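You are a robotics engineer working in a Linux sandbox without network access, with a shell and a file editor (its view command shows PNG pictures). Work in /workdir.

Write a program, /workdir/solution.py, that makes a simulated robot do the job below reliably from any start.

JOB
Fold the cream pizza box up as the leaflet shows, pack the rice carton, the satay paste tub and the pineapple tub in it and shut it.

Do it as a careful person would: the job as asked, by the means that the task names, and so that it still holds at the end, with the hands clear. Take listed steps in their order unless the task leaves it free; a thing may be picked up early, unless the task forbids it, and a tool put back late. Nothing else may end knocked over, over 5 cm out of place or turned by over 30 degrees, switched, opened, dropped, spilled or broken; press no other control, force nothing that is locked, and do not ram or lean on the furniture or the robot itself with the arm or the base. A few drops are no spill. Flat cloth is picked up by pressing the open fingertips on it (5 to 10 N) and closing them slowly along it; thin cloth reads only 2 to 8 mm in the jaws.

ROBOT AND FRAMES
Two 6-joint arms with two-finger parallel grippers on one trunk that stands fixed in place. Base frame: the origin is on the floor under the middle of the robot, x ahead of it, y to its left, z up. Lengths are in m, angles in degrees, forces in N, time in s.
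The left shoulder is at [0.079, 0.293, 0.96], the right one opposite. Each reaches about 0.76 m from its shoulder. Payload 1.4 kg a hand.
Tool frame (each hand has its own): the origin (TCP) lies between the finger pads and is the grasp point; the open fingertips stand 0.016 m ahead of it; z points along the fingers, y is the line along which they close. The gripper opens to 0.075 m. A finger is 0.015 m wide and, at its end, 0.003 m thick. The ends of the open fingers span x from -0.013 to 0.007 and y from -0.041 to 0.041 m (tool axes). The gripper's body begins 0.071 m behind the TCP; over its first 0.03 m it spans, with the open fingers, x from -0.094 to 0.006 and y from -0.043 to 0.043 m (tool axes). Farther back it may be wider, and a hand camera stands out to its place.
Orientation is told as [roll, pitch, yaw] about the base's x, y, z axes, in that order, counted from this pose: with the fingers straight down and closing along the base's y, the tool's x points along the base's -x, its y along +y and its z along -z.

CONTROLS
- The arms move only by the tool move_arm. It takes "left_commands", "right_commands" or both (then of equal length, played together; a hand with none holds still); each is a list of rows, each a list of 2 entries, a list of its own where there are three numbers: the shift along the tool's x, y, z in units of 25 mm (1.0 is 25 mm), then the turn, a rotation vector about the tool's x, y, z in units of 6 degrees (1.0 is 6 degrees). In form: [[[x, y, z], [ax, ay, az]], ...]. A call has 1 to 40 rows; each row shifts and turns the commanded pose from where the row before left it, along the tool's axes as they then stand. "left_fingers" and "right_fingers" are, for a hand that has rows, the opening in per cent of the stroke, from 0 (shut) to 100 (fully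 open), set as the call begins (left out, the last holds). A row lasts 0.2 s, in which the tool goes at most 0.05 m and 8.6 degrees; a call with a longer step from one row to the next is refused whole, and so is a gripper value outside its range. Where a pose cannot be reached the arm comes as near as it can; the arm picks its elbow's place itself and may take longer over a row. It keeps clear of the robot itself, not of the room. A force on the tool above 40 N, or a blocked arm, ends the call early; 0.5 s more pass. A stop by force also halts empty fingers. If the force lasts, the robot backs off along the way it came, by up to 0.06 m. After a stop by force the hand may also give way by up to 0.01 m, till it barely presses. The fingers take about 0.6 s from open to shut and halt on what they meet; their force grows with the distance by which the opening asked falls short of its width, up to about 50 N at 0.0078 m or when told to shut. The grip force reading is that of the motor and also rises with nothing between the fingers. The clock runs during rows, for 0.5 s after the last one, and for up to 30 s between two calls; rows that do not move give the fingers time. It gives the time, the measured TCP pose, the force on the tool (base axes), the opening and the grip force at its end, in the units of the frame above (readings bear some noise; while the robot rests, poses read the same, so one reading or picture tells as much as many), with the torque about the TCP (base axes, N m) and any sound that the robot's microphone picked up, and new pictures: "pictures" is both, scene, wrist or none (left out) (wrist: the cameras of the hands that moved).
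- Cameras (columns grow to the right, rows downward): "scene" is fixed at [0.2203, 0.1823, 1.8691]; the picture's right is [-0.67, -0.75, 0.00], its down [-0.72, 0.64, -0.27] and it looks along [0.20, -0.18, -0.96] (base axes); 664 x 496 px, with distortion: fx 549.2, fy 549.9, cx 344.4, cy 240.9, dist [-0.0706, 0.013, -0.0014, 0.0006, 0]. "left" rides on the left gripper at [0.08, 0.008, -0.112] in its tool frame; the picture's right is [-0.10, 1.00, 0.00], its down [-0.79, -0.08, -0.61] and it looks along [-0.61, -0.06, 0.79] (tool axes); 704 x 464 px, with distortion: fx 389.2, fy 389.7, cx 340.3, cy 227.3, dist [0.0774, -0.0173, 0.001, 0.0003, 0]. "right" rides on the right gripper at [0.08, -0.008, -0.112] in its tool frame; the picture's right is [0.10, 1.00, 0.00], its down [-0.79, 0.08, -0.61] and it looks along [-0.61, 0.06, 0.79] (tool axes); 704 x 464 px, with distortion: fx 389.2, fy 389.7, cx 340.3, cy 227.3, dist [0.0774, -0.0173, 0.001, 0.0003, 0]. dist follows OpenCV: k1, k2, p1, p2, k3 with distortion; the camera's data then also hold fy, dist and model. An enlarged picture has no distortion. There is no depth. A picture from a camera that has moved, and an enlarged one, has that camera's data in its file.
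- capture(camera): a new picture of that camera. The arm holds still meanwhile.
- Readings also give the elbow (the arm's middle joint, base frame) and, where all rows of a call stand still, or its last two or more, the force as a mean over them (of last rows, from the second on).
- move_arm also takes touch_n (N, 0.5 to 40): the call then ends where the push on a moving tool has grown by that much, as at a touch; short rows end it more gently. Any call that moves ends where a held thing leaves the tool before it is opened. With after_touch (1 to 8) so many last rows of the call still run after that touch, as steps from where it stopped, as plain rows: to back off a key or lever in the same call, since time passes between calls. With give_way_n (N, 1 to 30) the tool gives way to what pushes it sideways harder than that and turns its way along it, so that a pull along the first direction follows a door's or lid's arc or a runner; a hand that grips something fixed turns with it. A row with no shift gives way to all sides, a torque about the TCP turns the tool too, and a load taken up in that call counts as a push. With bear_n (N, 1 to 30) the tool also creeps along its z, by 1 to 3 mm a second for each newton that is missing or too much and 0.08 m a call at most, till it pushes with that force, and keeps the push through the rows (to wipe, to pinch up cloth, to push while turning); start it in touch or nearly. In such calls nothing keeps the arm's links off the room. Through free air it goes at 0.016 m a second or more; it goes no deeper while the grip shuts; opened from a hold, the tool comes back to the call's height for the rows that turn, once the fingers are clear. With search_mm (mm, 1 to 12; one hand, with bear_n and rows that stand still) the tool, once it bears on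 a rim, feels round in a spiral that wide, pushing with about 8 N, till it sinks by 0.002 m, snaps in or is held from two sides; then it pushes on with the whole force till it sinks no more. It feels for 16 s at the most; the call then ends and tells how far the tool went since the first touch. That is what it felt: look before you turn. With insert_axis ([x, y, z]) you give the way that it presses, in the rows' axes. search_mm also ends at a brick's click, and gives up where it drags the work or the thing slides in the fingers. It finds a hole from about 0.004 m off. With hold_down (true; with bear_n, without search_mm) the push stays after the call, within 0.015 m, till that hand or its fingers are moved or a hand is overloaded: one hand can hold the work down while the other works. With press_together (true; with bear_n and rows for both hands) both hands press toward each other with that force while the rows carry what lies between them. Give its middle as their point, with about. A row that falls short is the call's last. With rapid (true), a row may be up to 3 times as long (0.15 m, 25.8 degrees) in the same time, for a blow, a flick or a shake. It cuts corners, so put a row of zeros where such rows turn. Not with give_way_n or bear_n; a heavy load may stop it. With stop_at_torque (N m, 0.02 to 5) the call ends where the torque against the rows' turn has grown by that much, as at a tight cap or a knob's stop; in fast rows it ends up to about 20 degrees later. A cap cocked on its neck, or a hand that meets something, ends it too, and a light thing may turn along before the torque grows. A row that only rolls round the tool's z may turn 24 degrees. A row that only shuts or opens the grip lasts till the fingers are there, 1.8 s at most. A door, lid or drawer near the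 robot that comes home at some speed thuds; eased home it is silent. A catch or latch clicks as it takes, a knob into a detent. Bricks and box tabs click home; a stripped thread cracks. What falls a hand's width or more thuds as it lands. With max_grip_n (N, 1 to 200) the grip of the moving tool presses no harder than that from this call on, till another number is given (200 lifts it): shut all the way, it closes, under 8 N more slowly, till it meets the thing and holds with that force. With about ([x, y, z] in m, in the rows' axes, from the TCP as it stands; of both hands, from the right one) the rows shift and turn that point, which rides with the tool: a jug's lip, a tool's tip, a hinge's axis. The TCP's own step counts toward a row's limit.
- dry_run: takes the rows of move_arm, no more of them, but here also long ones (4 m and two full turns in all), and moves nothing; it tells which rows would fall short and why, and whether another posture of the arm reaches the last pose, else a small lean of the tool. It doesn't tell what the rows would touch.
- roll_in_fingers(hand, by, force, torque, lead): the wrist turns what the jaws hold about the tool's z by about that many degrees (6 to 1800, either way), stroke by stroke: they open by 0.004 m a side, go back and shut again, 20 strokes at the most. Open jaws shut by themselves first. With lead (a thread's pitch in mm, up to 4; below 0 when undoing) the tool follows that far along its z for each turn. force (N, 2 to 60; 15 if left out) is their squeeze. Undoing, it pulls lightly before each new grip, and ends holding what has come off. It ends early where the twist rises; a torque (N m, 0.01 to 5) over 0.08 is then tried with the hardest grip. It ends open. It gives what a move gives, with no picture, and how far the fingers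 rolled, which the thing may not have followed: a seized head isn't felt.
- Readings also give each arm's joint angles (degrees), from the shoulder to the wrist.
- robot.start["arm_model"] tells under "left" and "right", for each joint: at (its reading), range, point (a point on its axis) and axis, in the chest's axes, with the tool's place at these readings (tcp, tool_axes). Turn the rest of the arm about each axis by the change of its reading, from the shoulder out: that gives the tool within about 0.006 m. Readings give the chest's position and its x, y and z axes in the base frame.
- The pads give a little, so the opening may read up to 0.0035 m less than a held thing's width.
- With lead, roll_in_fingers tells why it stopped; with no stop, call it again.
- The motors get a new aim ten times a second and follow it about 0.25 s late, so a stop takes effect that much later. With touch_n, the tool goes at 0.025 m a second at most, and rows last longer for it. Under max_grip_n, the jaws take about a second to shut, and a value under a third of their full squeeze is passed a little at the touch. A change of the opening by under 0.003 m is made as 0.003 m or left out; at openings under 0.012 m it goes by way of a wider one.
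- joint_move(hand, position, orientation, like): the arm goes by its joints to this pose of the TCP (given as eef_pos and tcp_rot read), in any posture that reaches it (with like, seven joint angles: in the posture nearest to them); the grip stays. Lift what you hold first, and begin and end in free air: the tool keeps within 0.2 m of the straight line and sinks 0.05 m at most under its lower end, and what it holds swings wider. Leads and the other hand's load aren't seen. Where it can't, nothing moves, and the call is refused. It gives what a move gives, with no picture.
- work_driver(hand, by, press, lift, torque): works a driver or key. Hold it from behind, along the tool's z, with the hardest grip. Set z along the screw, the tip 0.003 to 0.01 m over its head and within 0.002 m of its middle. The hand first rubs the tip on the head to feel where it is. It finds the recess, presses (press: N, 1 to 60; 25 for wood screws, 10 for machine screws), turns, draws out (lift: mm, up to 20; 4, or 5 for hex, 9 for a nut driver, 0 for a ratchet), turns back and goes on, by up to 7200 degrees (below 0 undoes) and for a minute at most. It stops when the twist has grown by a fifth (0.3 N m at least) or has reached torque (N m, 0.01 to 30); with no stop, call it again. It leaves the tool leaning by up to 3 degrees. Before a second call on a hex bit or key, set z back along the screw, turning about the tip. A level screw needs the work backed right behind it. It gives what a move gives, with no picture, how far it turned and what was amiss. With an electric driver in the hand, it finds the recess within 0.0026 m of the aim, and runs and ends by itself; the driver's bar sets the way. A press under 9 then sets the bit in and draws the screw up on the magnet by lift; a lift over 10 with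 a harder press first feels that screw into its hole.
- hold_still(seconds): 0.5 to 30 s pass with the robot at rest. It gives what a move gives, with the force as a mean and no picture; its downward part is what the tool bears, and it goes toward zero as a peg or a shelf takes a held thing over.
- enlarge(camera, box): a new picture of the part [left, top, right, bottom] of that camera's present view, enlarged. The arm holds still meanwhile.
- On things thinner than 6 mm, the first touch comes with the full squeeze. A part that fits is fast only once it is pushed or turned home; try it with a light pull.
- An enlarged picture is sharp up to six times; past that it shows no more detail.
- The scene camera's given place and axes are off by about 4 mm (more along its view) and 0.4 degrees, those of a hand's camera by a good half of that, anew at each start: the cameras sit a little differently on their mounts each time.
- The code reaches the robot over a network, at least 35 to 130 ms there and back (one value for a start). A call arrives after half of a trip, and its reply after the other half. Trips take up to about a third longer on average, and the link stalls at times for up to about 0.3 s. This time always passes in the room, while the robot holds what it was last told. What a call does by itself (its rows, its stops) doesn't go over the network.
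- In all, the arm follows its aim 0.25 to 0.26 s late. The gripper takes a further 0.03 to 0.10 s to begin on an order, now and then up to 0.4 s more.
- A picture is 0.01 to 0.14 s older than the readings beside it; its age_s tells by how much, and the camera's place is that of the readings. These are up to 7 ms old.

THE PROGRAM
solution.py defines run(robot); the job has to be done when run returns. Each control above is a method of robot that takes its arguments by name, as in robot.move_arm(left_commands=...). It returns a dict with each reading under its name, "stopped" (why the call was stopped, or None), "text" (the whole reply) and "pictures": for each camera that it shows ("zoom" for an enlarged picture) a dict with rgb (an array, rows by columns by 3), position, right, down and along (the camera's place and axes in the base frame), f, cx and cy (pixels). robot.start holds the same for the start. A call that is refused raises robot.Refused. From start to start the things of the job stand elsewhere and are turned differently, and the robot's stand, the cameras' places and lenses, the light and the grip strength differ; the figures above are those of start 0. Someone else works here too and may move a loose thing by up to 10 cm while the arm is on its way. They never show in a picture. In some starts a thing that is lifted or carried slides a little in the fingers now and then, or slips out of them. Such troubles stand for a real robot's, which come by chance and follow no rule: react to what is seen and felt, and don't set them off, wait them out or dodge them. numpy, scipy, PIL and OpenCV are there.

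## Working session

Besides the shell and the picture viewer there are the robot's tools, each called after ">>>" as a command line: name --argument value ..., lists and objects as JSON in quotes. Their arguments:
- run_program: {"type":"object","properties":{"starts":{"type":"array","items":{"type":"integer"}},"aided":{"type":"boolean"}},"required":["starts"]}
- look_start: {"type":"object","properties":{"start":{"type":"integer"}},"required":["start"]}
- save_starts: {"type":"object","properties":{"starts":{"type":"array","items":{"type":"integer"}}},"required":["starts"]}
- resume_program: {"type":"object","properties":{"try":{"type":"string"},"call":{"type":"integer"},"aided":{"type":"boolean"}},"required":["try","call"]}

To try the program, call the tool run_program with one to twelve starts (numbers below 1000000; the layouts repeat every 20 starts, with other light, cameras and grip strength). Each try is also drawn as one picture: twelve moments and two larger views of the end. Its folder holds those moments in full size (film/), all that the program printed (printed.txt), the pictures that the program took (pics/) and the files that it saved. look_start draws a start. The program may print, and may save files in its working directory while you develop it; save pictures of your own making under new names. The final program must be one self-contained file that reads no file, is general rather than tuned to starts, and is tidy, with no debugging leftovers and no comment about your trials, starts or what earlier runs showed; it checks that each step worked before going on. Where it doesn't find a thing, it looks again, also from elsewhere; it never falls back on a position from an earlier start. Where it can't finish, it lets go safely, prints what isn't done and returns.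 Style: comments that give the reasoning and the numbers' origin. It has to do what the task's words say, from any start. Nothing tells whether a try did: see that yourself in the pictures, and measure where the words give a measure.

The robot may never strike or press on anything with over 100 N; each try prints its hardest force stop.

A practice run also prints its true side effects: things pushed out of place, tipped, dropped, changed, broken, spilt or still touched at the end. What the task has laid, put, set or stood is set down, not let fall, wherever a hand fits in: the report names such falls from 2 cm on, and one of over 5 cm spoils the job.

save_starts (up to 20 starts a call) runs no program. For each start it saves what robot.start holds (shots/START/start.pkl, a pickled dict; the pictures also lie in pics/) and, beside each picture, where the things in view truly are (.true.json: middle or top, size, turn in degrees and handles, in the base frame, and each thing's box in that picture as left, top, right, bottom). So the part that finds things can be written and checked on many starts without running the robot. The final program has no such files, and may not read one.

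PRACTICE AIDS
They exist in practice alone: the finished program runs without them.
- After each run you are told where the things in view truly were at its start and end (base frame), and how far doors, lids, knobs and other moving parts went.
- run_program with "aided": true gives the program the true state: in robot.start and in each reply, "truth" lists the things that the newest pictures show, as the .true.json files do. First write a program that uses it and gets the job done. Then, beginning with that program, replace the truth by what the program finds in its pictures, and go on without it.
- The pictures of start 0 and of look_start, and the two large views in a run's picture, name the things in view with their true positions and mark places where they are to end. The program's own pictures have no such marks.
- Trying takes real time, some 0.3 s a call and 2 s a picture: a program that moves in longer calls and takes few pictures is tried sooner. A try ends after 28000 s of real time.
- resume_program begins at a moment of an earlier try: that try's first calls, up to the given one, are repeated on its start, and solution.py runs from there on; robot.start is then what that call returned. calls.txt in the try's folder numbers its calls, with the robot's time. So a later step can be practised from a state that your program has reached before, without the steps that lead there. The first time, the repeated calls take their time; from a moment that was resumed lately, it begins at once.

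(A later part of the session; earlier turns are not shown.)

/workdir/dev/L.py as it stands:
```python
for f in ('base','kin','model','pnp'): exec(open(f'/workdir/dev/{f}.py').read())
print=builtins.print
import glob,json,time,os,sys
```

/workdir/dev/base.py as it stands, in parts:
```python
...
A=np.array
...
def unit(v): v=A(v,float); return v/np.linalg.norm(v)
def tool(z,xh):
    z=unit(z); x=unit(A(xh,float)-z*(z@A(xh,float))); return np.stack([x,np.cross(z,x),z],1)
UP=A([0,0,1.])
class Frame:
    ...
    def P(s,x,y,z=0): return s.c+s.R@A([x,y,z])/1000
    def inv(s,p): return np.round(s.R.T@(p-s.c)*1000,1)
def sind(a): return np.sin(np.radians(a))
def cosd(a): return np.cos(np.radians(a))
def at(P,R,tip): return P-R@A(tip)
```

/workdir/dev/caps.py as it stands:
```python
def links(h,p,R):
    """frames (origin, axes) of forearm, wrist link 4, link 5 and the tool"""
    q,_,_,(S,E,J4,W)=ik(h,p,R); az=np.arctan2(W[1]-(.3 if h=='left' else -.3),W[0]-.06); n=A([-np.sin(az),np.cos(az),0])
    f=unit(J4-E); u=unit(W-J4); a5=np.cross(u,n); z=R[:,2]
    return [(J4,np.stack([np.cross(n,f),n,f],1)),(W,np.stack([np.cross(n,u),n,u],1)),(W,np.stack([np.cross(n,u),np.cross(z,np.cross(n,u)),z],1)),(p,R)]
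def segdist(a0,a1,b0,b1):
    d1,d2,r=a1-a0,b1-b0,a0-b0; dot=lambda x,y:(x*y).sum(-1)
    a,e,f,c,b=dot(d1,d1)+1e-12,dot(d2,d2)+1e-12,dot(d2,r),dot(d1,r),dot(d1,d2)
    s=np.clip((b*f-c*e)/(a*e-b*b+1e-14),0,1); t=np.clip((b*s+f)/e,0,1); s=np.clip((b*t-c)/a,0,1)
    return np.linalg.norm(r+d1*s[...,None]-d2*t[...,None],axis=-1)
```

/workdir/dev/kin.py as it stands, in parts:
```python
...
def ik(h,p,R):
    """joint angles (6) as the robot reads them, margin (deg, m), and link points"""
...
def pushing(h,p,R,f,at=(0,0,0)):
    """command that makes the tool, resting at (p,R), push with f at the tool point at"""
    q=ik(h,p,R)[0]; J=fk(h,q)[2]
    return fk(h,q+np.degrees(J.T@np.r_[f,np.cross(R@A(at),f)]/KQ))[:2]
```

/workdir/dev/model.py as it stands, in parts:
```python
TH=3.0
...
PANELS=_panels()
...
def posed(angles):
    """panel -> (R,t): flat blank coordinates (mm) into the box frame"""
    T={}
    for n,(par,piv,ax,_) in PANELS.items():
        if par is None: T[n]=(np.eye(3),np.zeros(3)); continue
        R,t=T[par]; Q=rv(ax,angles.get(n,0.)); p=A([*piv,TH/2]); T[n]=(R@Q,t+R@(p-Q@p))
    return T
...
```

```bash
cd /workdir; cat dev/kin.py dev/arm.py dev/model.py dev/caps.py
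```

```text
def fk_model(m,q):
    """Frames by the start's arm model; returns TCP, R (base frame, chest at z .96)."""
    R=np.eye(3); t=np.zeros(3)
    for i in range(7):
        ax=A(m['axis'][i])
        if not ax.any(): continue
        Q=rv(ax,q[i]-m['at'][i]); p=A(m['point'][i])
        t=t+R@(p-Q@p); R=R@Q
    return R@A(m['tcp'])+t+A([0,0,.96]),R@A(m['tool_axes']).T
L1,L2,L3,L4,OFF=0.264,0.2522,0.074,0.1665,0.0437
def ik(h,p,R):
    """joint angles (6) as the robot reads them, margin (deg, m), and link points"""
    sg=1 if h=='left' else -1
    B=A([0.06,0.3*sg,0.96]); W=p-OFF*R[:,0]-L4*R[:,2]
    az=np.arctan2(W[1]-B[1],W[0]-B[0]); r=A([np.cos(az),np.sin(az),0]); n=A([-r[1],r[0],0]); z=R[:,2]
    side=np.arcsin(np.clip(z@n,-1,1)); pit=np.arctan2(z@r,-z[2])   # pit: 0 down, + outward
    u=np.sin(pit)*r+A([0,0,-np.cos(pit)]); a5=np.cos(pit)*r+A([0,0,np.sin(pit)])
    J4=W-L3*u; S=B+0.02*r; d=J4-S; dr,dz=d@r,d[2]; D=np.hypot(dr,dz)
    reach=L1+L2-D; Dc=min(D,L1+L2-1e-6)
    al=np.arccos(np.clip((L1*L1+Dc*Dc-L2*L2)/(2*L1*Dc),-1,1)); q2=np.pi/2-np.arctan2(dz,dr)-al
    E=S+L1*(np.sin(q2)*r+A([0,0,np.cos(q2)])); f=J4-E; fa=np.arctan2(f@r,f[2])
    q3=np.degrees(fa-q2)+13.76; q4=180-np.degrees(pit)-np.degrees(q2)-q3
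    q6=np.degrees(np.arctan2(np.cross(-a5,R[:,0])@(-z),-a5@R[:,0]))
    q=A([-sg*np.degrees(az),np.degrees(q2),q3,q4,90+sg*np.degrees(side),sg*q6])
    lo=A([-148,-88,2,-88,2,-118]); hi=A([173,118,175,88,178,118])
    return q,min((q-lo).min(),(hi-q).min()),reach,(S,E,J4,W)
def fk(h,q):
    """TCP pose and Jacobian (about the TCP) for six joint readings."""
    sg=1 if h=='left' else -1
    B=A([0.06,0.3*sg,0.96]); az=-sg*q[0]; r=A([cosd(az),sind(az),0]); n=A([-r[1],r[0],0])
    S=B+0.02*r; E=S+L1*(sind(q[1])*r+cosd(q[1])*UP); fa=q[1]+q[2]-13.76
    J4=E+L2*(sind(fa)*r+cosd(fa)*UP); pit=180-q[1]-q[2]-q[3]
    u=sind(pit)*r-cosd(pit)*UP; a5=cosd(pit)*r+sind(pit)*UP; W=J4+L3*u
    side=sg*(q[4]-90); z=cosd(side)*u+sind(side)*n
    x=rv(-z,sg*q[5])@(-a5); R=np.stack([x,np.cross(z,x),z],1); p=W+OFF*x+L4*z
    J=A([np.r_[np.cross(a,p-o),a] for a,o in ((-sg*UP,B),(n,S),(n,E),(n,J4),(sg*a5,W),(-sg*z,W))]).T
    return p,R,J
KQ=A([80,80,80,10,10,10.])
def pushing(h,p,R,f,at=(0,0,0)):
    """command that makes the tool, resting at (p,R), push with f at the tool point at"""
    q=ik(h,p,R)[0]; J=fk(h,q)[2]
    return fk(h,q+np.degrees(J.T@np.r_[f,np.cross(R@A(at),f)]/KQ))[:2]
CAL={14:{'left':([-0.29,-0.62,-0.09,0.74,0.5,1.82],[0,.17,-.07,1.33,.51,-.23],[4.34,-2.08,-1.1,-.08,-.03,.04]),
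         'right':([0.37,0.08,-0.09,0.06,1.18,-0.71],[0,.1,-.14,.77,.63,0],[-0.02,-0.29,0.18,.04,-.29,0])},
     10:{'left':([1.49,-3.29,4.1,-2.52,1.44,-0.1],[0,.54,-.99,1.68,-.09,-.06],[-2.76,.17,1.06,.19,-.03,0]),
         'right':([.09,-1.92,1.25,-1.15,.76,4.07],[0,.24,.15,.34,.52,-.06],[-1.57,.86,.4,-.24,-.39,0])}}
class CBot(Bot):
    """Bot in true coordinates."""
    def __init__(s,robot,cal):
        super().__init__(robot); s.cal={h:[A(x,float) for x in v] for h,v in cal.items()}
        s.trim={h:np.zeros(6) for h in cal}; s.want={h:s.true(h) for h in cal}
    def dq(s,h,q):
        p,R,J=fk(h,q); G=J.T@np.r_[0,0,-10,np.cross(R@A([-.044,0,-.1]),[0,0,-10])]
        return s.cal[h][0]+s.cal[h][1]*G
    def q(s,h): return ik(h,*s.pose(h))[0]
    def true(s,h):
        q=s.q(h); return fk(h,q+s.dq(h,q))[:2]
    def aim(s,h,p,R,f=(0,0,0),tip=(0,0,0)):
        q,m,reach,_=ik(h,p,R)
        if m<0 or reach<0: print('!! unreachable',h,q.round(0),round(reach,3))
        J=fk(h,q)[2]; f=A(f,float)
        return fk(h,q-s.dq(h,q)+s.trim[h]+np.degrees(J.T@np.r_[f,np.cross(R@A(tip,float),f)]/KQ))[:2]
    def move(s,h,way,f=None,step=0.03,hold=0,**kw):
        """way: list of (p,R[,force,tip])"""
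        if isinstance(way,tuple): way=[way]
        cmds=[]; a=s.cmd[h]
        for w in way:
            c=s.aim(h,*w); cmds+=s.line(a,c,step); a=c
        s.want[h]=way[-1][:2]
        r=s.play({h:cmds+[cmds[-1]]*hold},{} if f is None else {h:f},**kw)
        if 'other arm' in r['text'] or r['stopped'] and 'touch_n' not in kw: raise SystemError('short')
        return r
    def settle(s,h,n=2,tol=0.0007,**kw):
        for k in range(n):
            p,R=s.want[h]; t,T=s.true(h)
            if np.linalg.norm(p-t)<tol and ang(R,T)<0.5: break
            s.trim[h]=np.clip(s.trim[h]+0.8*(ik(h,p,R)[0]-ik(h,t,T)[0]),-1.5,1.5); s.move(h,(p,R),**kw)
    def tips(s,h,F,tag=''):
        p,R=s.true(h); g=s.last[h+'_finger_gap']
        print(tag,h[0],'t',s.last['t'],'tip-',F.inv(p+R@A([0,-g/2,.016])),'tip+',F.inv(p+R@A([0,g/2,.016])),'z',(F.R.T@R[:,2]).round(2),'F',(F.R.T@A(s.last[h+'_ft_force'])).round(1),'gap',g,'grip',s.last[h+'_grip_force'])
def things(r): return r['truth']['things'] if isinstance(r['truth'],dict) else r['truth']
TH=3.0
def _sym(half): return half+[(-x,y) for x,y in half[::-1]]
def _panels():
    X,Y=A([1.,0,0]),A([0,1.,0]); P={}
    P['base']=(None,None,None,_sym([(81.5,-86.5),(81.5,86.5)]))
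    P['front']=('base',(0,-86.5),-X,_sym([(83,-131.7),(83,-92),(81.5,-86.5)]))
    P['top']=('front',(0,-131.5),-X,_sym([(78.7,-138.5),(78.7,-131.5)]))
    P['inner']=('top',(0,-138.5),-X,_sym([(28,-181.5),(30,-184.5),(60,-184.5),(62,-181.5),(75.8,-181.5),(78.7,-138.5)]))
    P['back']=('base',(0,86.5),X,_sym([(81.5,86.5),(81.5,131.7)]))
    P['lid']=('back',(0,131.5),X,_sym([(77.5,131.5),(77.5,294.6)]))
    P['flap']=('lid',(0,294.6),X,_sym([(72,294.6),(60.5,331)]))
    for s,n in ((-1,'-'),(1,'+')):
        m=lambda pts:[(s*x,y) for x,y in pts][::s]
        P['side'+n]=('base',(s*81.5,0),-s*Y,m([(81.5,-83.5),(126.3,-83.5),(126.3,83.5),(81.5,83.5)]))
        P['fear'+n]=('side'+n,(s*104,-83.3),-X,m([(84.5,-142),(115,-142),(124.7,-122),(124.7,-83.5),(84.5,-83.5)]))
        P['bear'+n]=('side'+n,(s*104,83.3),X,m([(84.5,83.5),(124.7,83.5),(124.7,115.5),(115,135.3),(84.5,135.3)]))
        P['wing'+n]=('lid',(s*77,213),-s*Y,m([(77,138),(84.5,139.3),(92,144.3),(99,152.5),(106.5,164.3),(113.7,178.7),(113.7,273),(77,286.7)]))
    return P
PANELS=_panels()
TRUE={'front':'front wall','top':'wall top','inner':'inner wall','back':'back wall','lid':'lid','flap':'lid flap','side-':'left side','side+':'right side','fear-':'left front ear','fear+':'right front ear','bear-':'left back ear','bear+':'right back ear','wing-':'left lid wing','wing+':'right lid wing'}
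def posed(angles):
    """panel -> (R,t): flat blank coordinates (mm) into the box frame"""
    T={}
    for n,(par,piv,ax,_) in PANELS.items():
        if par is None: T[n]=(np.eye(3),np.zeros(3)); continue
        R,t=T[par]; Q=rv(ax,angles.get(n,0.)); p=A([*piv,TH/2]); T[n]=(R@Q,t+R@(p-Q@p))
    return T
def _inside(poly,q):
    x,y=q[...,0],q[...,1]; c=np.zeros(x.shape,bool)
    for (x0,y0),(x1,y1) in zip(poly,poly[1:]+poly[:1]):
        if y0!=y1: c^=((y0>y)!=(y1>y))&(x<x0+(y-y0)*(x1-x0)/(y1-y0))
    return c
def outline(step=4.,clear=5.):
    """points on the blank's free edges: panel, flat xy, outward normal"""
    out=[]
    for n,(_,_,_,poly) in PANELS.items():
        for a,b in zip(poly,poly[1:]+poly[:1]):
            a,b=A(a,float),A(b,float); L=np.linalg.norm(b-a)
            if L<6: continue
            t=(b-a)/L; nn=A([t[1],-t[0]]); k=int((L-3)/step)+1
            for s in (np.arange(k)+.5)/k*(L-3)+1.5:
                q=a+t*s
                if not any(_inside(P[3],A([q+nn*d for d in (1,clear/2,clear)])).any() for P in PANELS.values()): out.append((n,q,nn))
    return [o[0] for o in out],A([o[1] for o in out]),A([o[2] for o in out])
def links(h,p,R):
    """frames (origin, axes) of forearm, wrist link 4, link 5 and the tool"""
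    q,_,_,(S,E,J4,W)=ik(h,p,R); az=np.arctan2(W[1]-(.3 if h=='left' else -.3),W[0]-.06); n=A([-np.sin(az),np.cos(az),0])
    f=unit(J4-E); u=unit(W-J4); a5=np.cross(u,n); z=R[:,2]
    return [(J4,np.stack([np.cross(n,f),n,f],1)),(W,np.stack([np.cross(n,u),n,u],1)),(W,np.stack([np.cross(n,u),np.cross(z,np.cross(n,u)),z],1)),(p,R)]
def segdist(a0,a1,b0,b1):
    d1,d2,r=a1-a0,b1-b0,a0-b0; dot=lambda x,y:(x*y).sum(-1)
    a,e,f,c,b=dot(d1,d1)+1e-12,dot(d2,d2)+1e-12,dot(d2,r),dot(d1,r),dot(d1,d2)
    s=np.clip((b*f-c*e)/(a*e-b*b+1e-14),0,1); t=np.clip((b*s+f)/e,0,1); s=np.clip((b*t-c)/a,0,1)
    return np.linalg.norm(r+d1*s[...,None]-d2*t[...,None],axis=-1)
```

View /workdir/v/leaf.png

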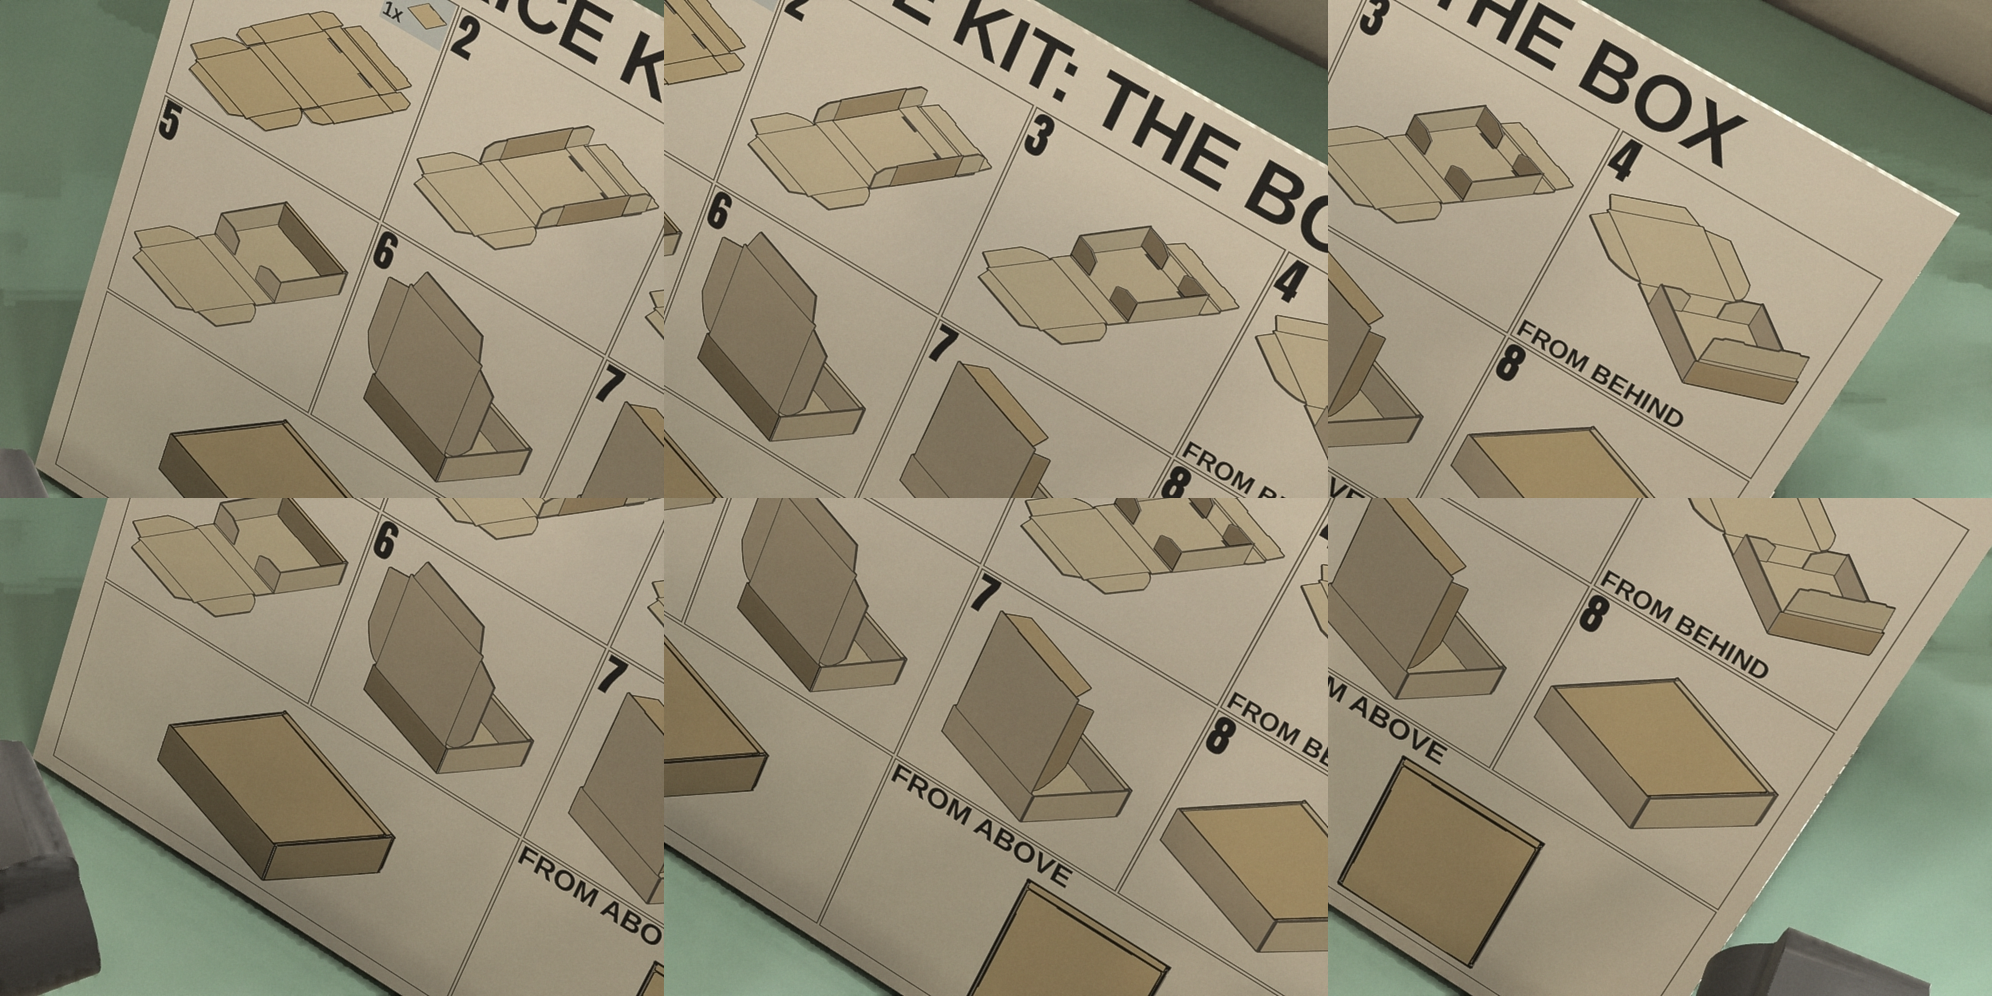

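```bash
cd /workdir; cat dev/e8.py; echo ------; cat dev/e9.py; echo -----; cat dev/pnp.py; cat dev/lg dev/mont.py; cat /tmp/a.py | head -80; ls /tmp/*.pkl; ls runs/022_start14 runs/022_start14/film
```

```text
def run(robot):
    b=CBot(robot,CAL[14]); F=true_frame(things(robot.start)); h='left'
    def Rt(t): return tool(-F.ey*sind(t)-UP*cosd(t),-F.ex)
    tip=[0,.0375,.015]
    def W(t,y,z,fy=0,fz=0): R=Rt(t); return at(F.P(0,y,z),R,tip),R,F.ey*fy+UP*fz,tip
    def pic(n):
        b.snap('scene','s'+n); s1=b.new; b.snap('right','r'+n); b.new=b.new+s1
        c=F.inv(A(b.T['lid']['centre'])); pv=F.inv(A(b.T['lid']['pivot'])); tot=np.degrees(np.arctan2(c[2]-pv[2],c[1]-pv[1])); L=b.T['lid']['now']
        print(n,'L',L,'BW',round(tot-L,1),'BW2',round(np.degrees(np.arctan2(pv[2]-1.5,pv[1]-86.5)),1),'lid' in b.new)
    b.move(h,W(8,336,120),100)
    RR=tool(F.ey*1.2-UP,-F.ey); t0=[0,0,.016]
    def H(z,N): return at(F.P(0,-60,z),RR,t0),RR,-UP*N,t0
    b.move('right',H(100,0),0); b.move('right',H(12,0)); b.settle('right'); b.move('right',[H(3,0),H(3,5)],step=.004); b.move('right',H(3,15),step=.01); b.tips('right',F)
    b.move(h,W(4,335,12)); b.settle(h,3); b.tips(h,F,'above')
    b.move(h,[W(4,335,1),W(4,335,1,0,-2)],step=.003); b.tips(h,F,'touch')
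    b.move(h,W(4,331,1,-3,-1),step=.004); b.tips(h,F,'push')
    def arc(a,f,r=244.5): return W(4-a*.6,86.5+r*cosd(a),1+r*sind(a),-f*cosd(a),-f*sind(a))
    b.move(h,[arc(a,3.5,244.5-a*a/600) for a in (3,8,16,25,34,43,52,60)],step=.05); b.tips(h,F,'lift'); pic('a60')
    R=tool(F.ex*.45-F.ey*.8-UP*.55,-F.ex)
    def T(y,z): return at(F.P(0,y,z),R,t0),R
    b.move(h,[T(300,170),T(365,100),T(350,8)],0); b.settle(h); b.move(h,T(305,8),step=.01); b.tips(h,F); pic('under')
    def push(a,r=190): return T(86.5+r*cosd(a),r*sind(a))
    for a1 in (20,50,80,110,125):
        b.move(h,[push(a) for a in np.arange(5,a1+1,10)]+[push(a1)],step=.04); pic(f'b{a1}')
        b.move(h,[push(a) for a in np.arange(a1,4,-10)]+[T(300,8),T(365,8)],step=.04); pic(f'rel{a1}')
        robot.hold_still(seconds=6); pic('wait')
        b.move(h,T(305,8),step=.02)
------
def run(robot):
    b=CBot(robot,CAL[14]); F=true_frame(things(robot.start)); h='right'
    def Rt(t): return tool(F.ex*sind(t)-UP*cosd(t),-F.ey)
    tip=[0,.0375,.015]; Y=-55
    def W(t,x,z,fx=0,fz=0): R=Rt(t); return at(F.P(-x,Y,z),R,tip),R,-F.ex*fx+UP*fz,tip
    def pic(n): b.save('r'+n,b.last['pictures'][h]); print(n,b.T['left side']['now'],'left side' in b.new,b.T['box']['centre'],b.T['box']['tilt'])
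    RL=tool(-F.ey*.4-UP,F.ey); t0=[0,0,.016]
    def H(z,N): return at(F.P(0,65,z),RL,t0),RL,-UP*N,t0
    b.move('left',H(60,0),0); b.move('left',H(12,0)); b.settle('left'); b.move('left',[H(3,0),H(3,5)],step=.004); b.move('left',H(3,16),step=.01); b.tips('left',F)
    b.move(h,W(3,131,80),100)
    for n,(t,f,rows,top) in enumerate([(3,3,1,18),(3,4.5,1,18),(3,6,1,18),(3,4,3,24),(3,4,3,30)]):
        print('--',t,f,rows,top)
        b.move(h,W(t,131,12)); b.settle(h,3)
        b.move(h,[W(t,131,1),W(t,131,1,0,-2)],step=.003)
        b.move(h,W(t,126.3,.5,-f,-1.5),step=.004,pictures='wrist'); b.tips(h,F,'push'); pic(f'{n}')
        b.move(h,[W(t,81.5+45*cosd(a),1+45*sind(a),-f*cosd(a)-1.*sind(a),-f*sind(a)+1.*cosd(a)) for a in np.arange(1,rows+1)*top/rows],step=.05,pictures='wrist'); b.tips(h,F,'lift'); pic(f'{n}a')
        b.move(h,W(t,140,40),pictures='wrist'); pic(f'{n}b')
-----
from scipy.optimize import least_squares
from scipy.ndimage import map_coordinates
def cam_of(pic): return A(pic['position'],float),Rot.from_matrix(A([pic['right'],pic['down'],pic['along']]).T).as_matrix()
def proj(pic,cam,P):
    c=dict(pic); c['position']=cam[0]; c['right'],c['down'],c['along']=cam[1].T
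    return project(c,P)
def redness(pic):
    im=cv2.GaussianBlur(pic['rgb'].astype(np.float32),(0,0),0.8)+2
    return np.log(im[...,0]/im[...,1]),im
OUT=outline()
def fit_flat(pic,F,cam,verbose=None):
    rg,im=redness(pic); H,W=rg.shape
    g=(rg<-0.03)&(rg>-0.32)&(im[...,1]>40)&(np.log(im[...,2]/im[...,1])<-0.04)
    tab=np.median(rg[g]); card=tab+0.245
    e=im[...,0]-np.exp(tab)*im[...,1]
    bright=np.median(im[...,1][abs(rg-card)<0.05])
    _,q,nn=OUT; P=lambda q,z:F.c+np.c_[q,z*np.ones(len(q))]@F.R.T/1000
    face=np.einsum('ij,ij->i',np.c_[nn,0*nn[:,0]]@F.R.T,cam[0]-P(q,0))>0
    X=P(q,np.where(face,1.2,TH)); X2=P(q+np.c_[-nn[:,1],nn[:,0]],np.where(face,1.2,TH)); Xo=P(q+nn,np.where(face,1.2,TH))
    piv=F.c
    def move(x): Q=Rot.from_rotvec(x[:3]).as_matrix(); return cam[0]+x[3:],Q@cam[1]
    x=np.zeros(6)
    for rng,sc in ((60,15),(40,8),(25,4),(12,2),(6,1),(4,.6),(4,.5)):
        c=move(x); u=proj(pic,c,X); t=proj(pic,c,X2)-u; n=np.c_[t[:,1],-t[:,0]]; n/=np.linalg.norm(n,axis=1)[:,None]; n*=np.sign(np.einsum('ij,ij->i',n,proj(pic,c,Xo)-u))[:,None]
        D=(X-c[0])@c[1]; ok=(D[:,2]>0.03)&(np.hypot(D[:,0],D[:,1])<1.3*D[:,2])&(u[:,0]>4)&(u[:,0]<W-5)&(u[:,1]>4)&(u[:,1]<H-5)
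        s=np.arange(-rng-5,rng+5.1,.5); pts=u[ok,None]+n[ok,None]*s[None,:,None]; co=[pts[...,1],pts[...,0]]
        R_=map_coordinates(rg,co,order=1,cval=9); E=map_coordinates(e,co,order=1); G=map_coordinates(im[...,1],co,order=1)
        k=8; good=(abs(R_[:,:-2*k]-card)<0.09)&(abs(R_[:,2*k:]-tab)<0.09)&(G[:,:-2*k]>0.45*bright)&(G[:,2*k:]>0.15*bright)
        gr=(E[:,k-2:-k-2]-E[:,k+2:-k+2])*good; sm=s[k:-k]
        j=np.argmax(gr*np.exp(-(sm/rng)**2),1); ii=np.arange(len(j)); hit=gr[ii,j]>0.03*bright
        w=np.clip(E[:,k-2:-k-2]-E[:,k+2:-k+2],0,None)**2*(abs(sm[None]-sm[j][:,None])<=1.6); d=(w*sm).sum(1)/(w.sum(1)+1e-9)
        idx=np.where(ok)[0][hit]; m=u[idx]+n[idx]*d[hit,None]
        if len(idx)<20: return None
        f=lambda x:np.r_[np.einsum('ij,ij->i',proj(pic,move(x),X[idx])-m,n[idx]),sc*x[:3]/0.05,sc*x[3:]/0.01]
        r=least_squares(f,x,loss='cauchy',f_scale=sc,x_scale=0.01); x=r.x
    res=r.fun[:-6]; cov=np.linalg.inv(r.jac.T@r.jac)*0.5**2
    if verbose:
        v=pic['rgb'][...,::-1].copy()
        for a in proj(pic,move(x),X)[ok]: cv2.circle(v,tuple(int(z) for z in a),1,(255,0,0),-1)
        for a,z in zip(m,res): cv2.circle(v,tuple(int(z) for z in a),1,(0,255,0) if abs(z)<1 else (0,0,255),-1)
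        cv2.imwrite(verbose,v)
    return move(x),(abs(res)<1).sum(),len(res),np.median(abs(res)),np.sqrt(np.diag(cov)),(idx,res,m,n[idx],X[idx])
def true_frame(things):
    T={t['name'].replace('cream pizza box ',''):t for t in things}; S=[];D=[]
    C={'cream pizza box':(0,0),'left side':(-104,0),'right side':(104,0),'front wall':(0,-109),'back wall':(0,109),'lid':(0,213),'lid flap':(0,313),'inner wall':(0,-160.7),'wall top':(0,-135),'left back ear':(-104,108.8),'right back ear':(104,108.8),'left front ear':(-104,-111.8),'right front ear':(104,-111.8)}
    for k,v in C.items():
        if k in T: S.append(v); D.append(T[k]['centre'][:2])
    S=A(S)/1000;D=A(D); s=S-S.mean(0); d=D-D.mean(0); a=np.arctan2((s[:,0]*d[:,1]-s[:,1]*d[:,0]).sum(),(s*d).sum())
    return Frame(D.mean(0)-rv(UP,np.degrees(a))[:2,:2]@S.mean(0),np.degrees(a))
#!/bin/bash
d=$(ls -d /workdir/runs/* | tail -1); [ -n "$1" ] && d=$(ls -d /workdir/runs/$1* | head -1); cut -c1-200 $d/log.txt; tail -5 $d/printed.txt | cut -c1-300
import sys,cv2,numpy as np,glob,os
# mont.py DIR cols width names...
d=sys.argv[1]; d=sorted(glob.glob('/workdir/runs/*'))[-1] if d=='last' else (glob.glob(f'/workdir/runs/{d}*')[0] if not os.path.isdir(d) else d)
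cols=int(sys.argv[2]); w=int(sys.argv[3]); ims=[]
for n in sys.argv[4:]:
    for f in sorted(glob.glob(f'{d}/{n}.png'),key=os.path.getmtime):
        im=cv2.imread(f); g=im.mean(); 
        if g<90: im=(255*(im/255.)**(np.log(.37)/np.log(g/255))).astype(np.uint8)
        im=cv2.resize(im,(w,int(w*0.7)),interpolation=cv2.INTER_AREA); cv2.putText(im,os.path.basename(f)[:-4],(4,16),0,0.55,(0,0,255),2); ims.append(im)
while len(ims)%cols: ims.append(ims[0]*0)
cv2.imwrite('/workdir/v/g.png',np.vstack([np.hstack(ims[k:k+cols]) for k in range(0,len(ims),cols)]))
exec(open('/workdir/dev/L.py').read()); exec(open('/workdir/dev/caps.py').read())
import re
o=pickle.load(open('runs/025_start14/dry.pkl','rb')); D=[]
for g,cl,pl,P,t in o:
    m=re.search(r'\(row (\d+): the arm would meet the other arm; short by ([\d.]+) m and ([\d.]+)',t)
    if m and int(m[1])>1:
        k=int(m[1])-1; w=(P[k][0]-A([0,float(m[2]),0]),P[k][1]); D.append((g,links('left',*pl),links('right',*w),1))
    elif 'every' in t:
        for k in (25,32,39): D.append((g,links('left',*pl),links('right',*P[k]),0))
O=A([[[l[0] for l in d[1+i]] for i in (0,1)] for d in D]); RR=A([[[l[1] for l in d[1+i]] for i in (0,1)] for d in D]); G=A([d[0] for d in D])/100*.0375; B=A([d[3] for d in D])
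# link, finger side, p0, p1, r  (mm)
C=[(0,0,[0,0,-220],[0,0,-20],35),(0,0,[0,-25,0],[0,25,0],35),(1,0,[0,0,-70],[0,0,-10],32),(1,0,[-30,0,0],[30,0,0],33),(2,0,[0,0,0],[0,0,60],33),
(3,0,[-44,-30,-85],[-44,30,-85],25),(3,0,[-80,-30,-75],[-80,30,-75],15),(3,0,[-5,-30,-75],[-5,30,-75],15),(3,0,[-20,0,-140],[80,0,-125],8),(3,0,[80,0,-115],[85,0,-120],15)]
for s in (1,): C+=[(3,1,[0,2,14],[0,12,-50],6),(3,1,[0,2,14],[-85,12,-45],6),(3,1,[0,15,-50],[-85,15,-45],12)]
L=A([c[0] for c in C]); FS=A([c[1] for c in C]); x0=A([np.r_[c[2],c[3],c[4]] for c in C],float)
def dist(x,full=False):
    x=x.reshape(-1,7)/1000; S=[]
    for i in (0,1):
        pts=np.broadcast_to(x[None,:,:6].reshape(1,-1,2,3),(len(D),len(x),2,3)).copy(); pts[...,1]+=(FS[None]*G[:,i,None])[...,None]
        mir=pts[:,FS==1]*[1,-1,1]; pts=np.concatenate([pts,mir],1); LL=np.r_[L,L[FS==1]]
        S.append(np.einsum('ncij,nckj->ncki',RR[:,i][:,LL],pts)+O[:,i][:,LL][:,:,None])
    r=np.r_[x[:,6],x[FS==1,6]]
    d=segdist(S[0][:,:,None,0],S[0][:,:,None,1],S[1][:,None,:,0],S[1][:,None,:,1])-r[:,None]-r[None]
    return d*1000 if full else d.min((1,2))*1000
def res(x):
    d=dist(x); return np.r_[np.where(B==1,d,np.minimum(d,0)),(x-x0.ravel())*.15]
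print('init',np.percentile(dist(x0)[B==1],[5,25,50,75,95]))
print(np.percentile([np.linalg.norm(x[1][0]-x[2][0])*1000 for x in o],[10,50,90]))
r=least_squares(res,x0.ravel(),loss='soft_l1',f_scale=3,max_nfev=14,x_scale=10)
d=dist(r.x); print('fit',np.percentile(d[B==1],[1,5,25,50,75,95,99]).round(1),'free min',np.percentile(d[B==0],[0,1,5]))
F=dist(r.x,True)[B==1]; k=F.reshape(len(F),-1).argmin(1); n=F.shape[1]; cnt=np.bincount(np.r_[k//n,k%n],minlength=n)
for c,x,m in zip(C,r.x.reshape(-1,7),cnt): print(c[:2],x.round(0),m)
pickle.dump((C,r.x),open('/tmp/caps.pkl','wb'))
/tmp/caps.pkl
runs/022_start14:
calls.txt
data.pkl
film
film.png
log.txt
pics
printed.txt
solution.py

runs/022_start14/film:
00_0s.png
01_11s.png
02_21s.png
03_26s.png
04_35s.png
05_42s.png
06_50s.png
07_57s.png
08_65s.png
09_70s.png
10_80s.png
11_83s.png
```

View /workdir/start0/pics/000_scene.png

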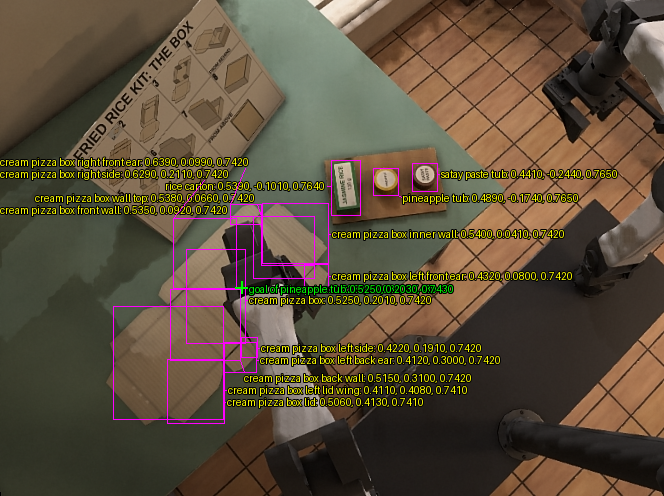

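View /workdir/v/blank.png

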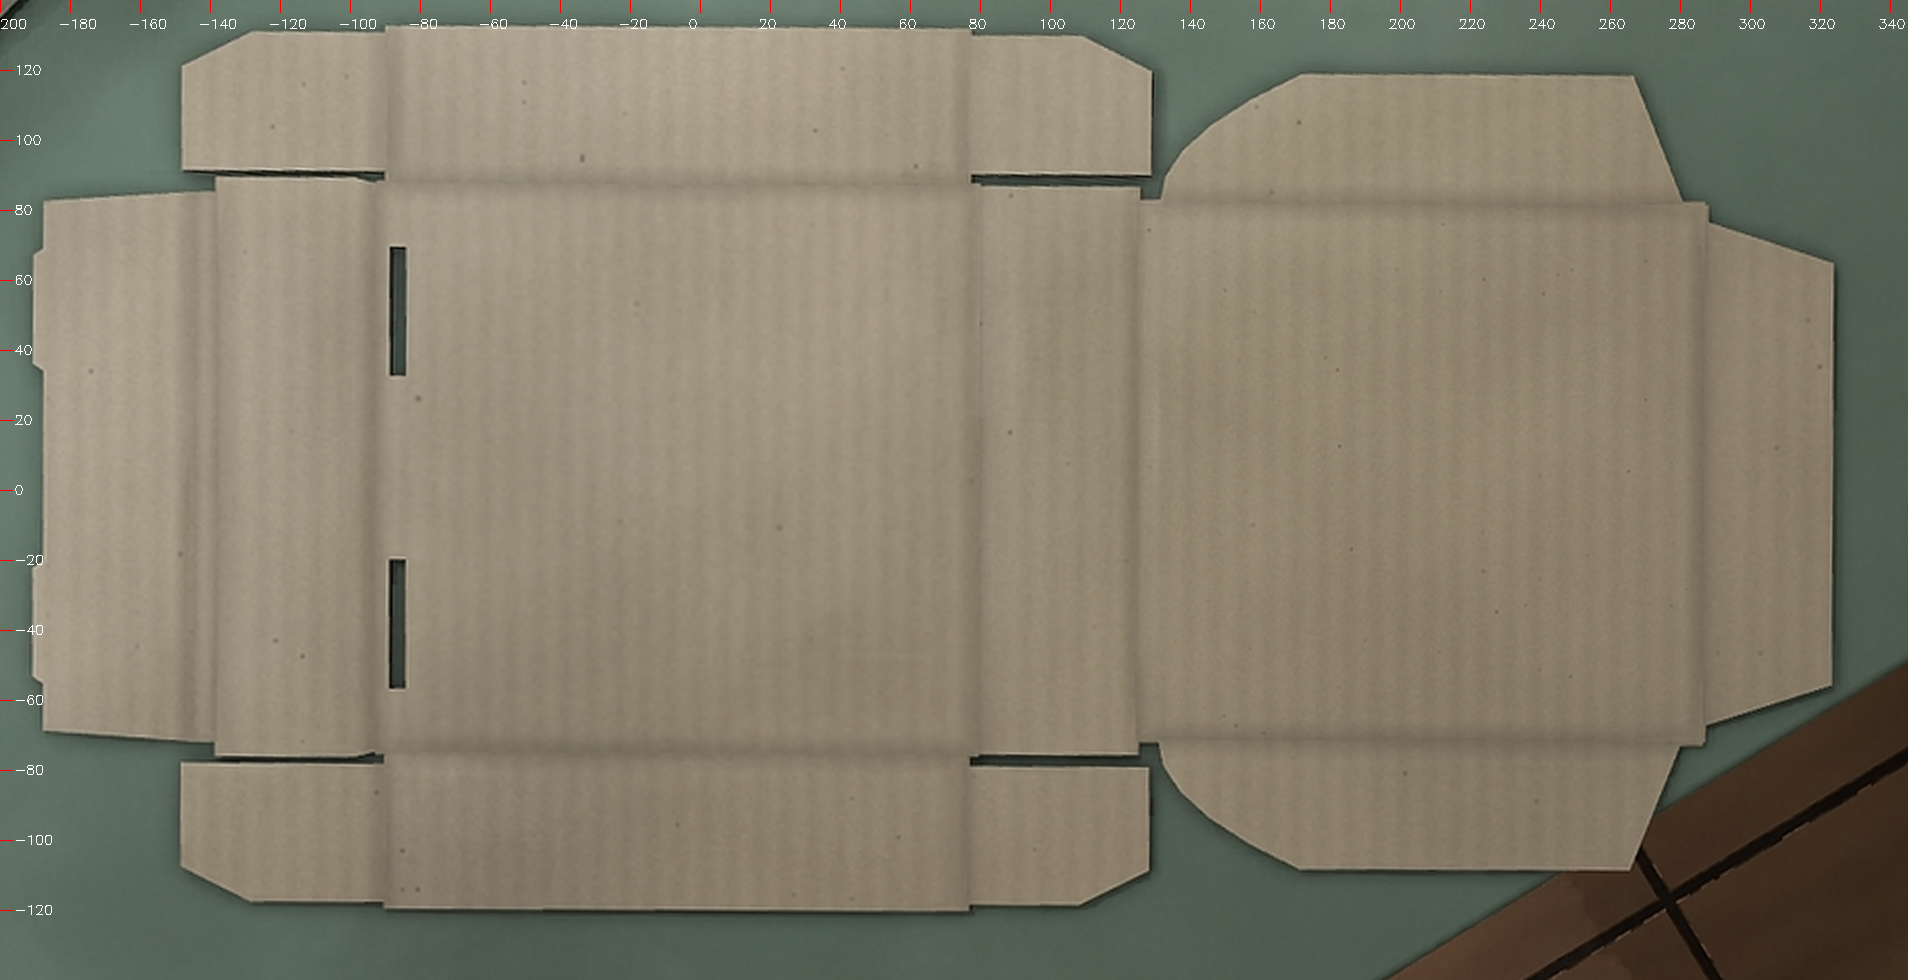

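```bash
cd /workdir; cp /tmp/caps.pkl dev/caps.pkl; cat dev/L.py; cat > dev/chk.py <<'EOF'
# offline checker + renderer
from scipy.spatial import ConvexHull
CAPS=[(0,0,[-35,-35,-250],[-15,7,-35],35),(0,0,[0,-9,9],[-5,11,7],39),(1,0,[-5,21,-54],[-15,-9,-24],28),(1,0,[-72,0,-1],[8,0,-2],33),(2,0,[0,0,0],[0,0,60],30),
 (3,0,[-91,-46,-83],[-91,46,-83],3),(3,0,[-44,-44,-96],[-44,44,-96],3),(3,0,[-4,-45,-77],[-4,45,-77],3),(3,0,[-91,-46,-83],[-4,-45,-77],3),(3,0,[-91,46,-83],[-4,45,-77],3),(3,0,[-21,0,-134],[79,0,-118],6),(3,0,[86,0,-110],[97,0,-124],12)]
for s in (-1,1): CAPS+=[(3,s,[8,2*s,18],[-3,16*s,-48],2),(3,s,[-3,4*s,14],[-88,11*s,-48],2),(3,s,[13,29*s,-43],[-96,24*s,-53],2),(3,s,[0,3*s,14],[-96,24*s,-53],2),(3,s,[5,3*s,14],[10,27*s,-45],2)]
_CL=A([c[0] for c in CAPS]); _CS=A([c[1] for c in CAPS]); _CP=A([[c[2],c[3]] for c in CAPS])/1000.; _CR=A([c[4] for c in CAPS])/1000.
def caps(h,p,R,g=0):
    Lk=links(h,p,R); O=A([l[0] for l in Lk])[_CL]; Q=A([l[1] for l in Lk])[_CL]; P=_CP.copy(); P[:,:,1]+=(_CS*g/2)[:,None]
    return np.einsum('cij,ckj->cki',Q,P)+O[:,None]
def apart(l,r):
    a=caps('left',*l); b=caps('right',*r)
    d=segdist(a[:,None,0],a[:,None,1],b[None,:,0],b[None,:,1])-_CR[:,None]-_CR[None]
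    k=np.unravel_index(d.argmin(),d.shape); return round(d.min()*1000),(int(k[0]),int(k[1]))
def _cyl(a,b,r,n=10):
    a,b=A(a,float),A(b,float); z=unit(b-a); x=unit(np.cross(z,[.3,.5,.8])); y=np.cross(z,x); c=[r*(np.cos(t)*x+np.sin(t)*y) for t in np.arange(n)*2*np.pi/n]
    return A([e+k for e in (a,b) for k in c])
def solids(h,p,R,g=0):
    out=[]; T=lambda v:p+A(v)@R.T/1000
    for s in (-1,1):
        y=lambda v:s*(g*500+v)
        out.append(T([(6,y(0),16),(-6,y(0),16),(6,y(3),16),(-6,y(3),16),(7,y(0),-50),(7,y(25),-50),(-94,y(0),-35),(-94,y(0),-52),(-94,y(22),-36),(-94,y(25),-52)]))
    out.append(T([(x,y,z) for x in (-94,6) for y in (-43,43) for z in (-55,-101)]))
    out.append(T(_cyl((-44,0,-101),(-44,0,-190),30)))
    out.append(T([(x,y,z) for x in (70,100) for y in (-21,21) for z in (-105,-135)])); out.append(T(_cyl((-21,0,-134),(79,0,-122),8)))
    c=caps(h,p,R,g); q,_,_,(S,E,J4,W)=ik(h,p,R)
    out+=[_cyl(*c[3],.033),_cyl(J4,W,.028),_cyl(E,J4,.033),_cyl(S,E,.035)]
    return out
def low(h,p,R,g=0): return round((min(s[:,2].min() for s in solids(h,p,R,g)[2:8])-.74)*1000)
def check(h,p,R,g=0):
    q,m,reach,_=ik(h,p,R); return f'{h[0]} q {q.round(0)} m {m:.0f} reach {reach*1000:.0f} low {low(h,p,R,g)}'
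def box_solids(F,angles):
    out=[]
    for n,(Q,t) in posed(angles).items():
        v=A([(x,y,z) for x,y in PANELS[n][3] for z in (0,TH)])@Q.T+t; out.append(F.c+v@F.R.T/1000)
    return out
def render(groups,look,az,el,size=500,span=.5):
    d=A([cosd(el)*cosd(az),cosd(el)*sind(az),sind(el)]); rt=unit(np.cross(UP,d)); up=np.cross(d,rt); sc=size/span
    im=np.full((size,size,3),235,np.uint8); zb=np.full((size,size),-9.); yy,xx=np.mgrid[:size,:size]
    for col,ss in groups:
        for v in ss:
            H=ConvexHull(v,qhull_options='QJ'); P=np.c_[(v-look)@rt*sc+size/2,-(v-look)@up*sc+size/2,(v-look)@d]
            for tri,eq in zip(H.simplices,H.equations):
                if eq[:3]@d<=1e-3: continue
                a=P[tri]; x0,y0=np.clip(np.floor(a[:,:2].min(0)).astype(int),0,size); x1,y1=np.clip(np.ceil(a[:,:2].max(0)).astype(int)+1,0,size)
                M=np.c_[a[:,:2],np.ones(3)]
                if x1<=x0 or y1<=y0 or abs(np.linalg.det(M))<1e-3: continue
                w=np.stack([xx[y0:y1,x0:x1],yy[y0:y1,x0:x1],np.ones((y1-y0,x1-x0))],-1)@np.linalg.inv(M); z=w@a[:,2]; m=(w.min(-1)>=-1e-6)&(z>zb[y0:y1,x0:x1])
                zb[y0:y1,x0:x1][m]=z[m]; im[y0:y1,x0:x1][m]=np.clip(A(col)*(.55+.3*eq[:3]@d+.25*eq[:3]@unit([.3,.2,1])),0,255)
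    e=(abs(cv2.Laplacian(zb,cv2.CV_64F))>.004); im[e]//=2
    return im
def scene(F,angles,l=None,r=None,views=((180,35),(-90,20),(180,89)),**kw):
    G=[((120,190,235),box_solids(F,angles))]
    if l: G.append(((220,150,120),solids('left',*l)))
    if r: G.append(((130,200,130),solids('right',*r)))
    return np.hstack([render(G,F.c+[0,0,.06],a+F.yaw,e,**kw) for a,e in views])
EOF
cat > dev/L.py <<'EOF'
for _f in ('base','kin','model','pnp','caps','chk'): exec(open(f'/workdir/dev/{_f}.py').read())
print=builtins.print
EOF
cat > /tmp/t.py <<'EOF'
exec(open('/workdir/dev/L.py').read())
F=Frame((.385,.036),-4); t0=[0,0,.016]; tip=[0,.0375,.015]
def W(t,x,z,Y,xh,tp=tip): R=tool(F.ex*sind(t)-UP*cosd(t),xh); return at(F.P(x,Y,z),R,tp),R
for Y in (-55,-90,-115):
  r=W(3,-126,1,Y,-F.ey)
  print(check('right',*r,.075))
  for lean in (0,.4,.8):
    for hy in (40,70):
      RL=tool(-F.ey*lean-UP,F.ey); l=(at(F.P(0,hy,3),RL,t0),RL)
      c=pushing('left',*l,[0,0,-14],t0)
      print(Y,lean,hy,check('left',*l),apart((*l,0),(*r,.075)),apart((*c,0),(*r,.075)))
cv2.imwrite('v/g.png',scene(F,{},(*l,0),(*r,.075)))
EOF
python3 /tmp/t.py
```

```text
for f in ('base','kin','model','pnp'): exec(open(f'/workdir/dev/{f}.py').read())
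print=builtins.print
import glob,json,time,os,sys
r q [ 56.  43.  99.  37.  93. -30.] m 51 reach 135 low 71
-55 0 40 l q [ 39.  47.  91.  42.  90. -55.] m 46 reach 113 low 74 (-3, (8, 8)) (-5, (0, 1))
-55 0 70 l q [ 36.  44.  97.  39.  90. -58.] m 49 reach 130 low 74 (-7, (3, 3)) (-7, (3, 3))
-55 0.4 40 l q [ 31.  38. 107.  25.  71. -61.] m 57 reach 163 low 67 (-8, (3, 3)) (-10, (1, 3))
-55 0.4 70 l q [ 27.  36. 111.  25.  70. -66.] m 52 reach 173 low 67 (7, (14, 14)) (-3, (13, 15))
-55 0.8 40 l q [ 23.  36. 116.  13.  54. -66.] m 52 reach 191 low 35 (5, (14, 14)) (-1, (13, 15))
-55 0.8 70 l q [ 19.  36. 117.  16.  53. -71.] m 47 reach 196 low 35 (13, (15, 14)) (12, (13, 14))
r q [ 53.  38. 108.  32.  93. -33.] m 56 reach 165 low 71
-90 0 40 l q [ 39.  47.  91.  42.  90. -55.] m 46 reach 113 low 74 (-12, (3, 3)) (-9, (3, 3))
-90 0 70 l q [ 36.  44.  97.  39.  90. -58.] m 49 reach 130 low 74 (-11, (3, 3)) (-8, (3, 3))
-90 0.4 40 l q [ 31.  38. 107.  25.  71. -61.] m 57 reach 163 low 67 (8, (15, 14)) (-1, (15, 13))
-90 0.4 70 l q [ 27.  36. 111.  25.  70. -66.] m 52 reach 173 low 67 (15, (15, 14)) (17, (15, 14))
-90 0.8 40 l q [ 23.  36. 116.  13.  54. -66.] m 52 reach 191 low 35 (16, (15, 14)) (20, (15, 14))
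-90 0.8 70 l q [ 19.  36. 117.  16.  53. -71.] m 47 reach 196 low 35 (34, (5, 3)) (44, (14, 14))
r q [ 51.  35. 114.  29.  92. -35.] m 59 reach 185 low 71
-115 0 40 l q [ 39.  47.  91.  42.  90. -55.] m 46 reach 113 low 74 (-14, (3, 3)) (-9, (3, 3))
-115 0 70 l q [ 36.  44.  97.  39.  90. -58.] m 49 reach 130 low 74 (-2, (5, 5)) (-4, (5, 14))
-115 0.4 40 l q [ 31.  38. 107.  25.  71. -61.] m 57 reach 163 low 67 (12, (15, 14)) (15, (14, 13))
-115 0.4 70 l q [ 27.  36. 111.  25.  70. -66.] m 52 reach 173 low 67 (33, (5, 3)) (37, (14, 14))
-115 0.8 40 l q [ 23.  36. 116.  13.  54. -66.] m 52 reach 191 low 35 (31, (5, 3)) (41, (14, 14))
-115 0.8 70 l q [ 19.  36. 117.  16.  53. -71.] m 47 reach 196 low 35 (54, (5, 3)) (68, (14, 14))
```

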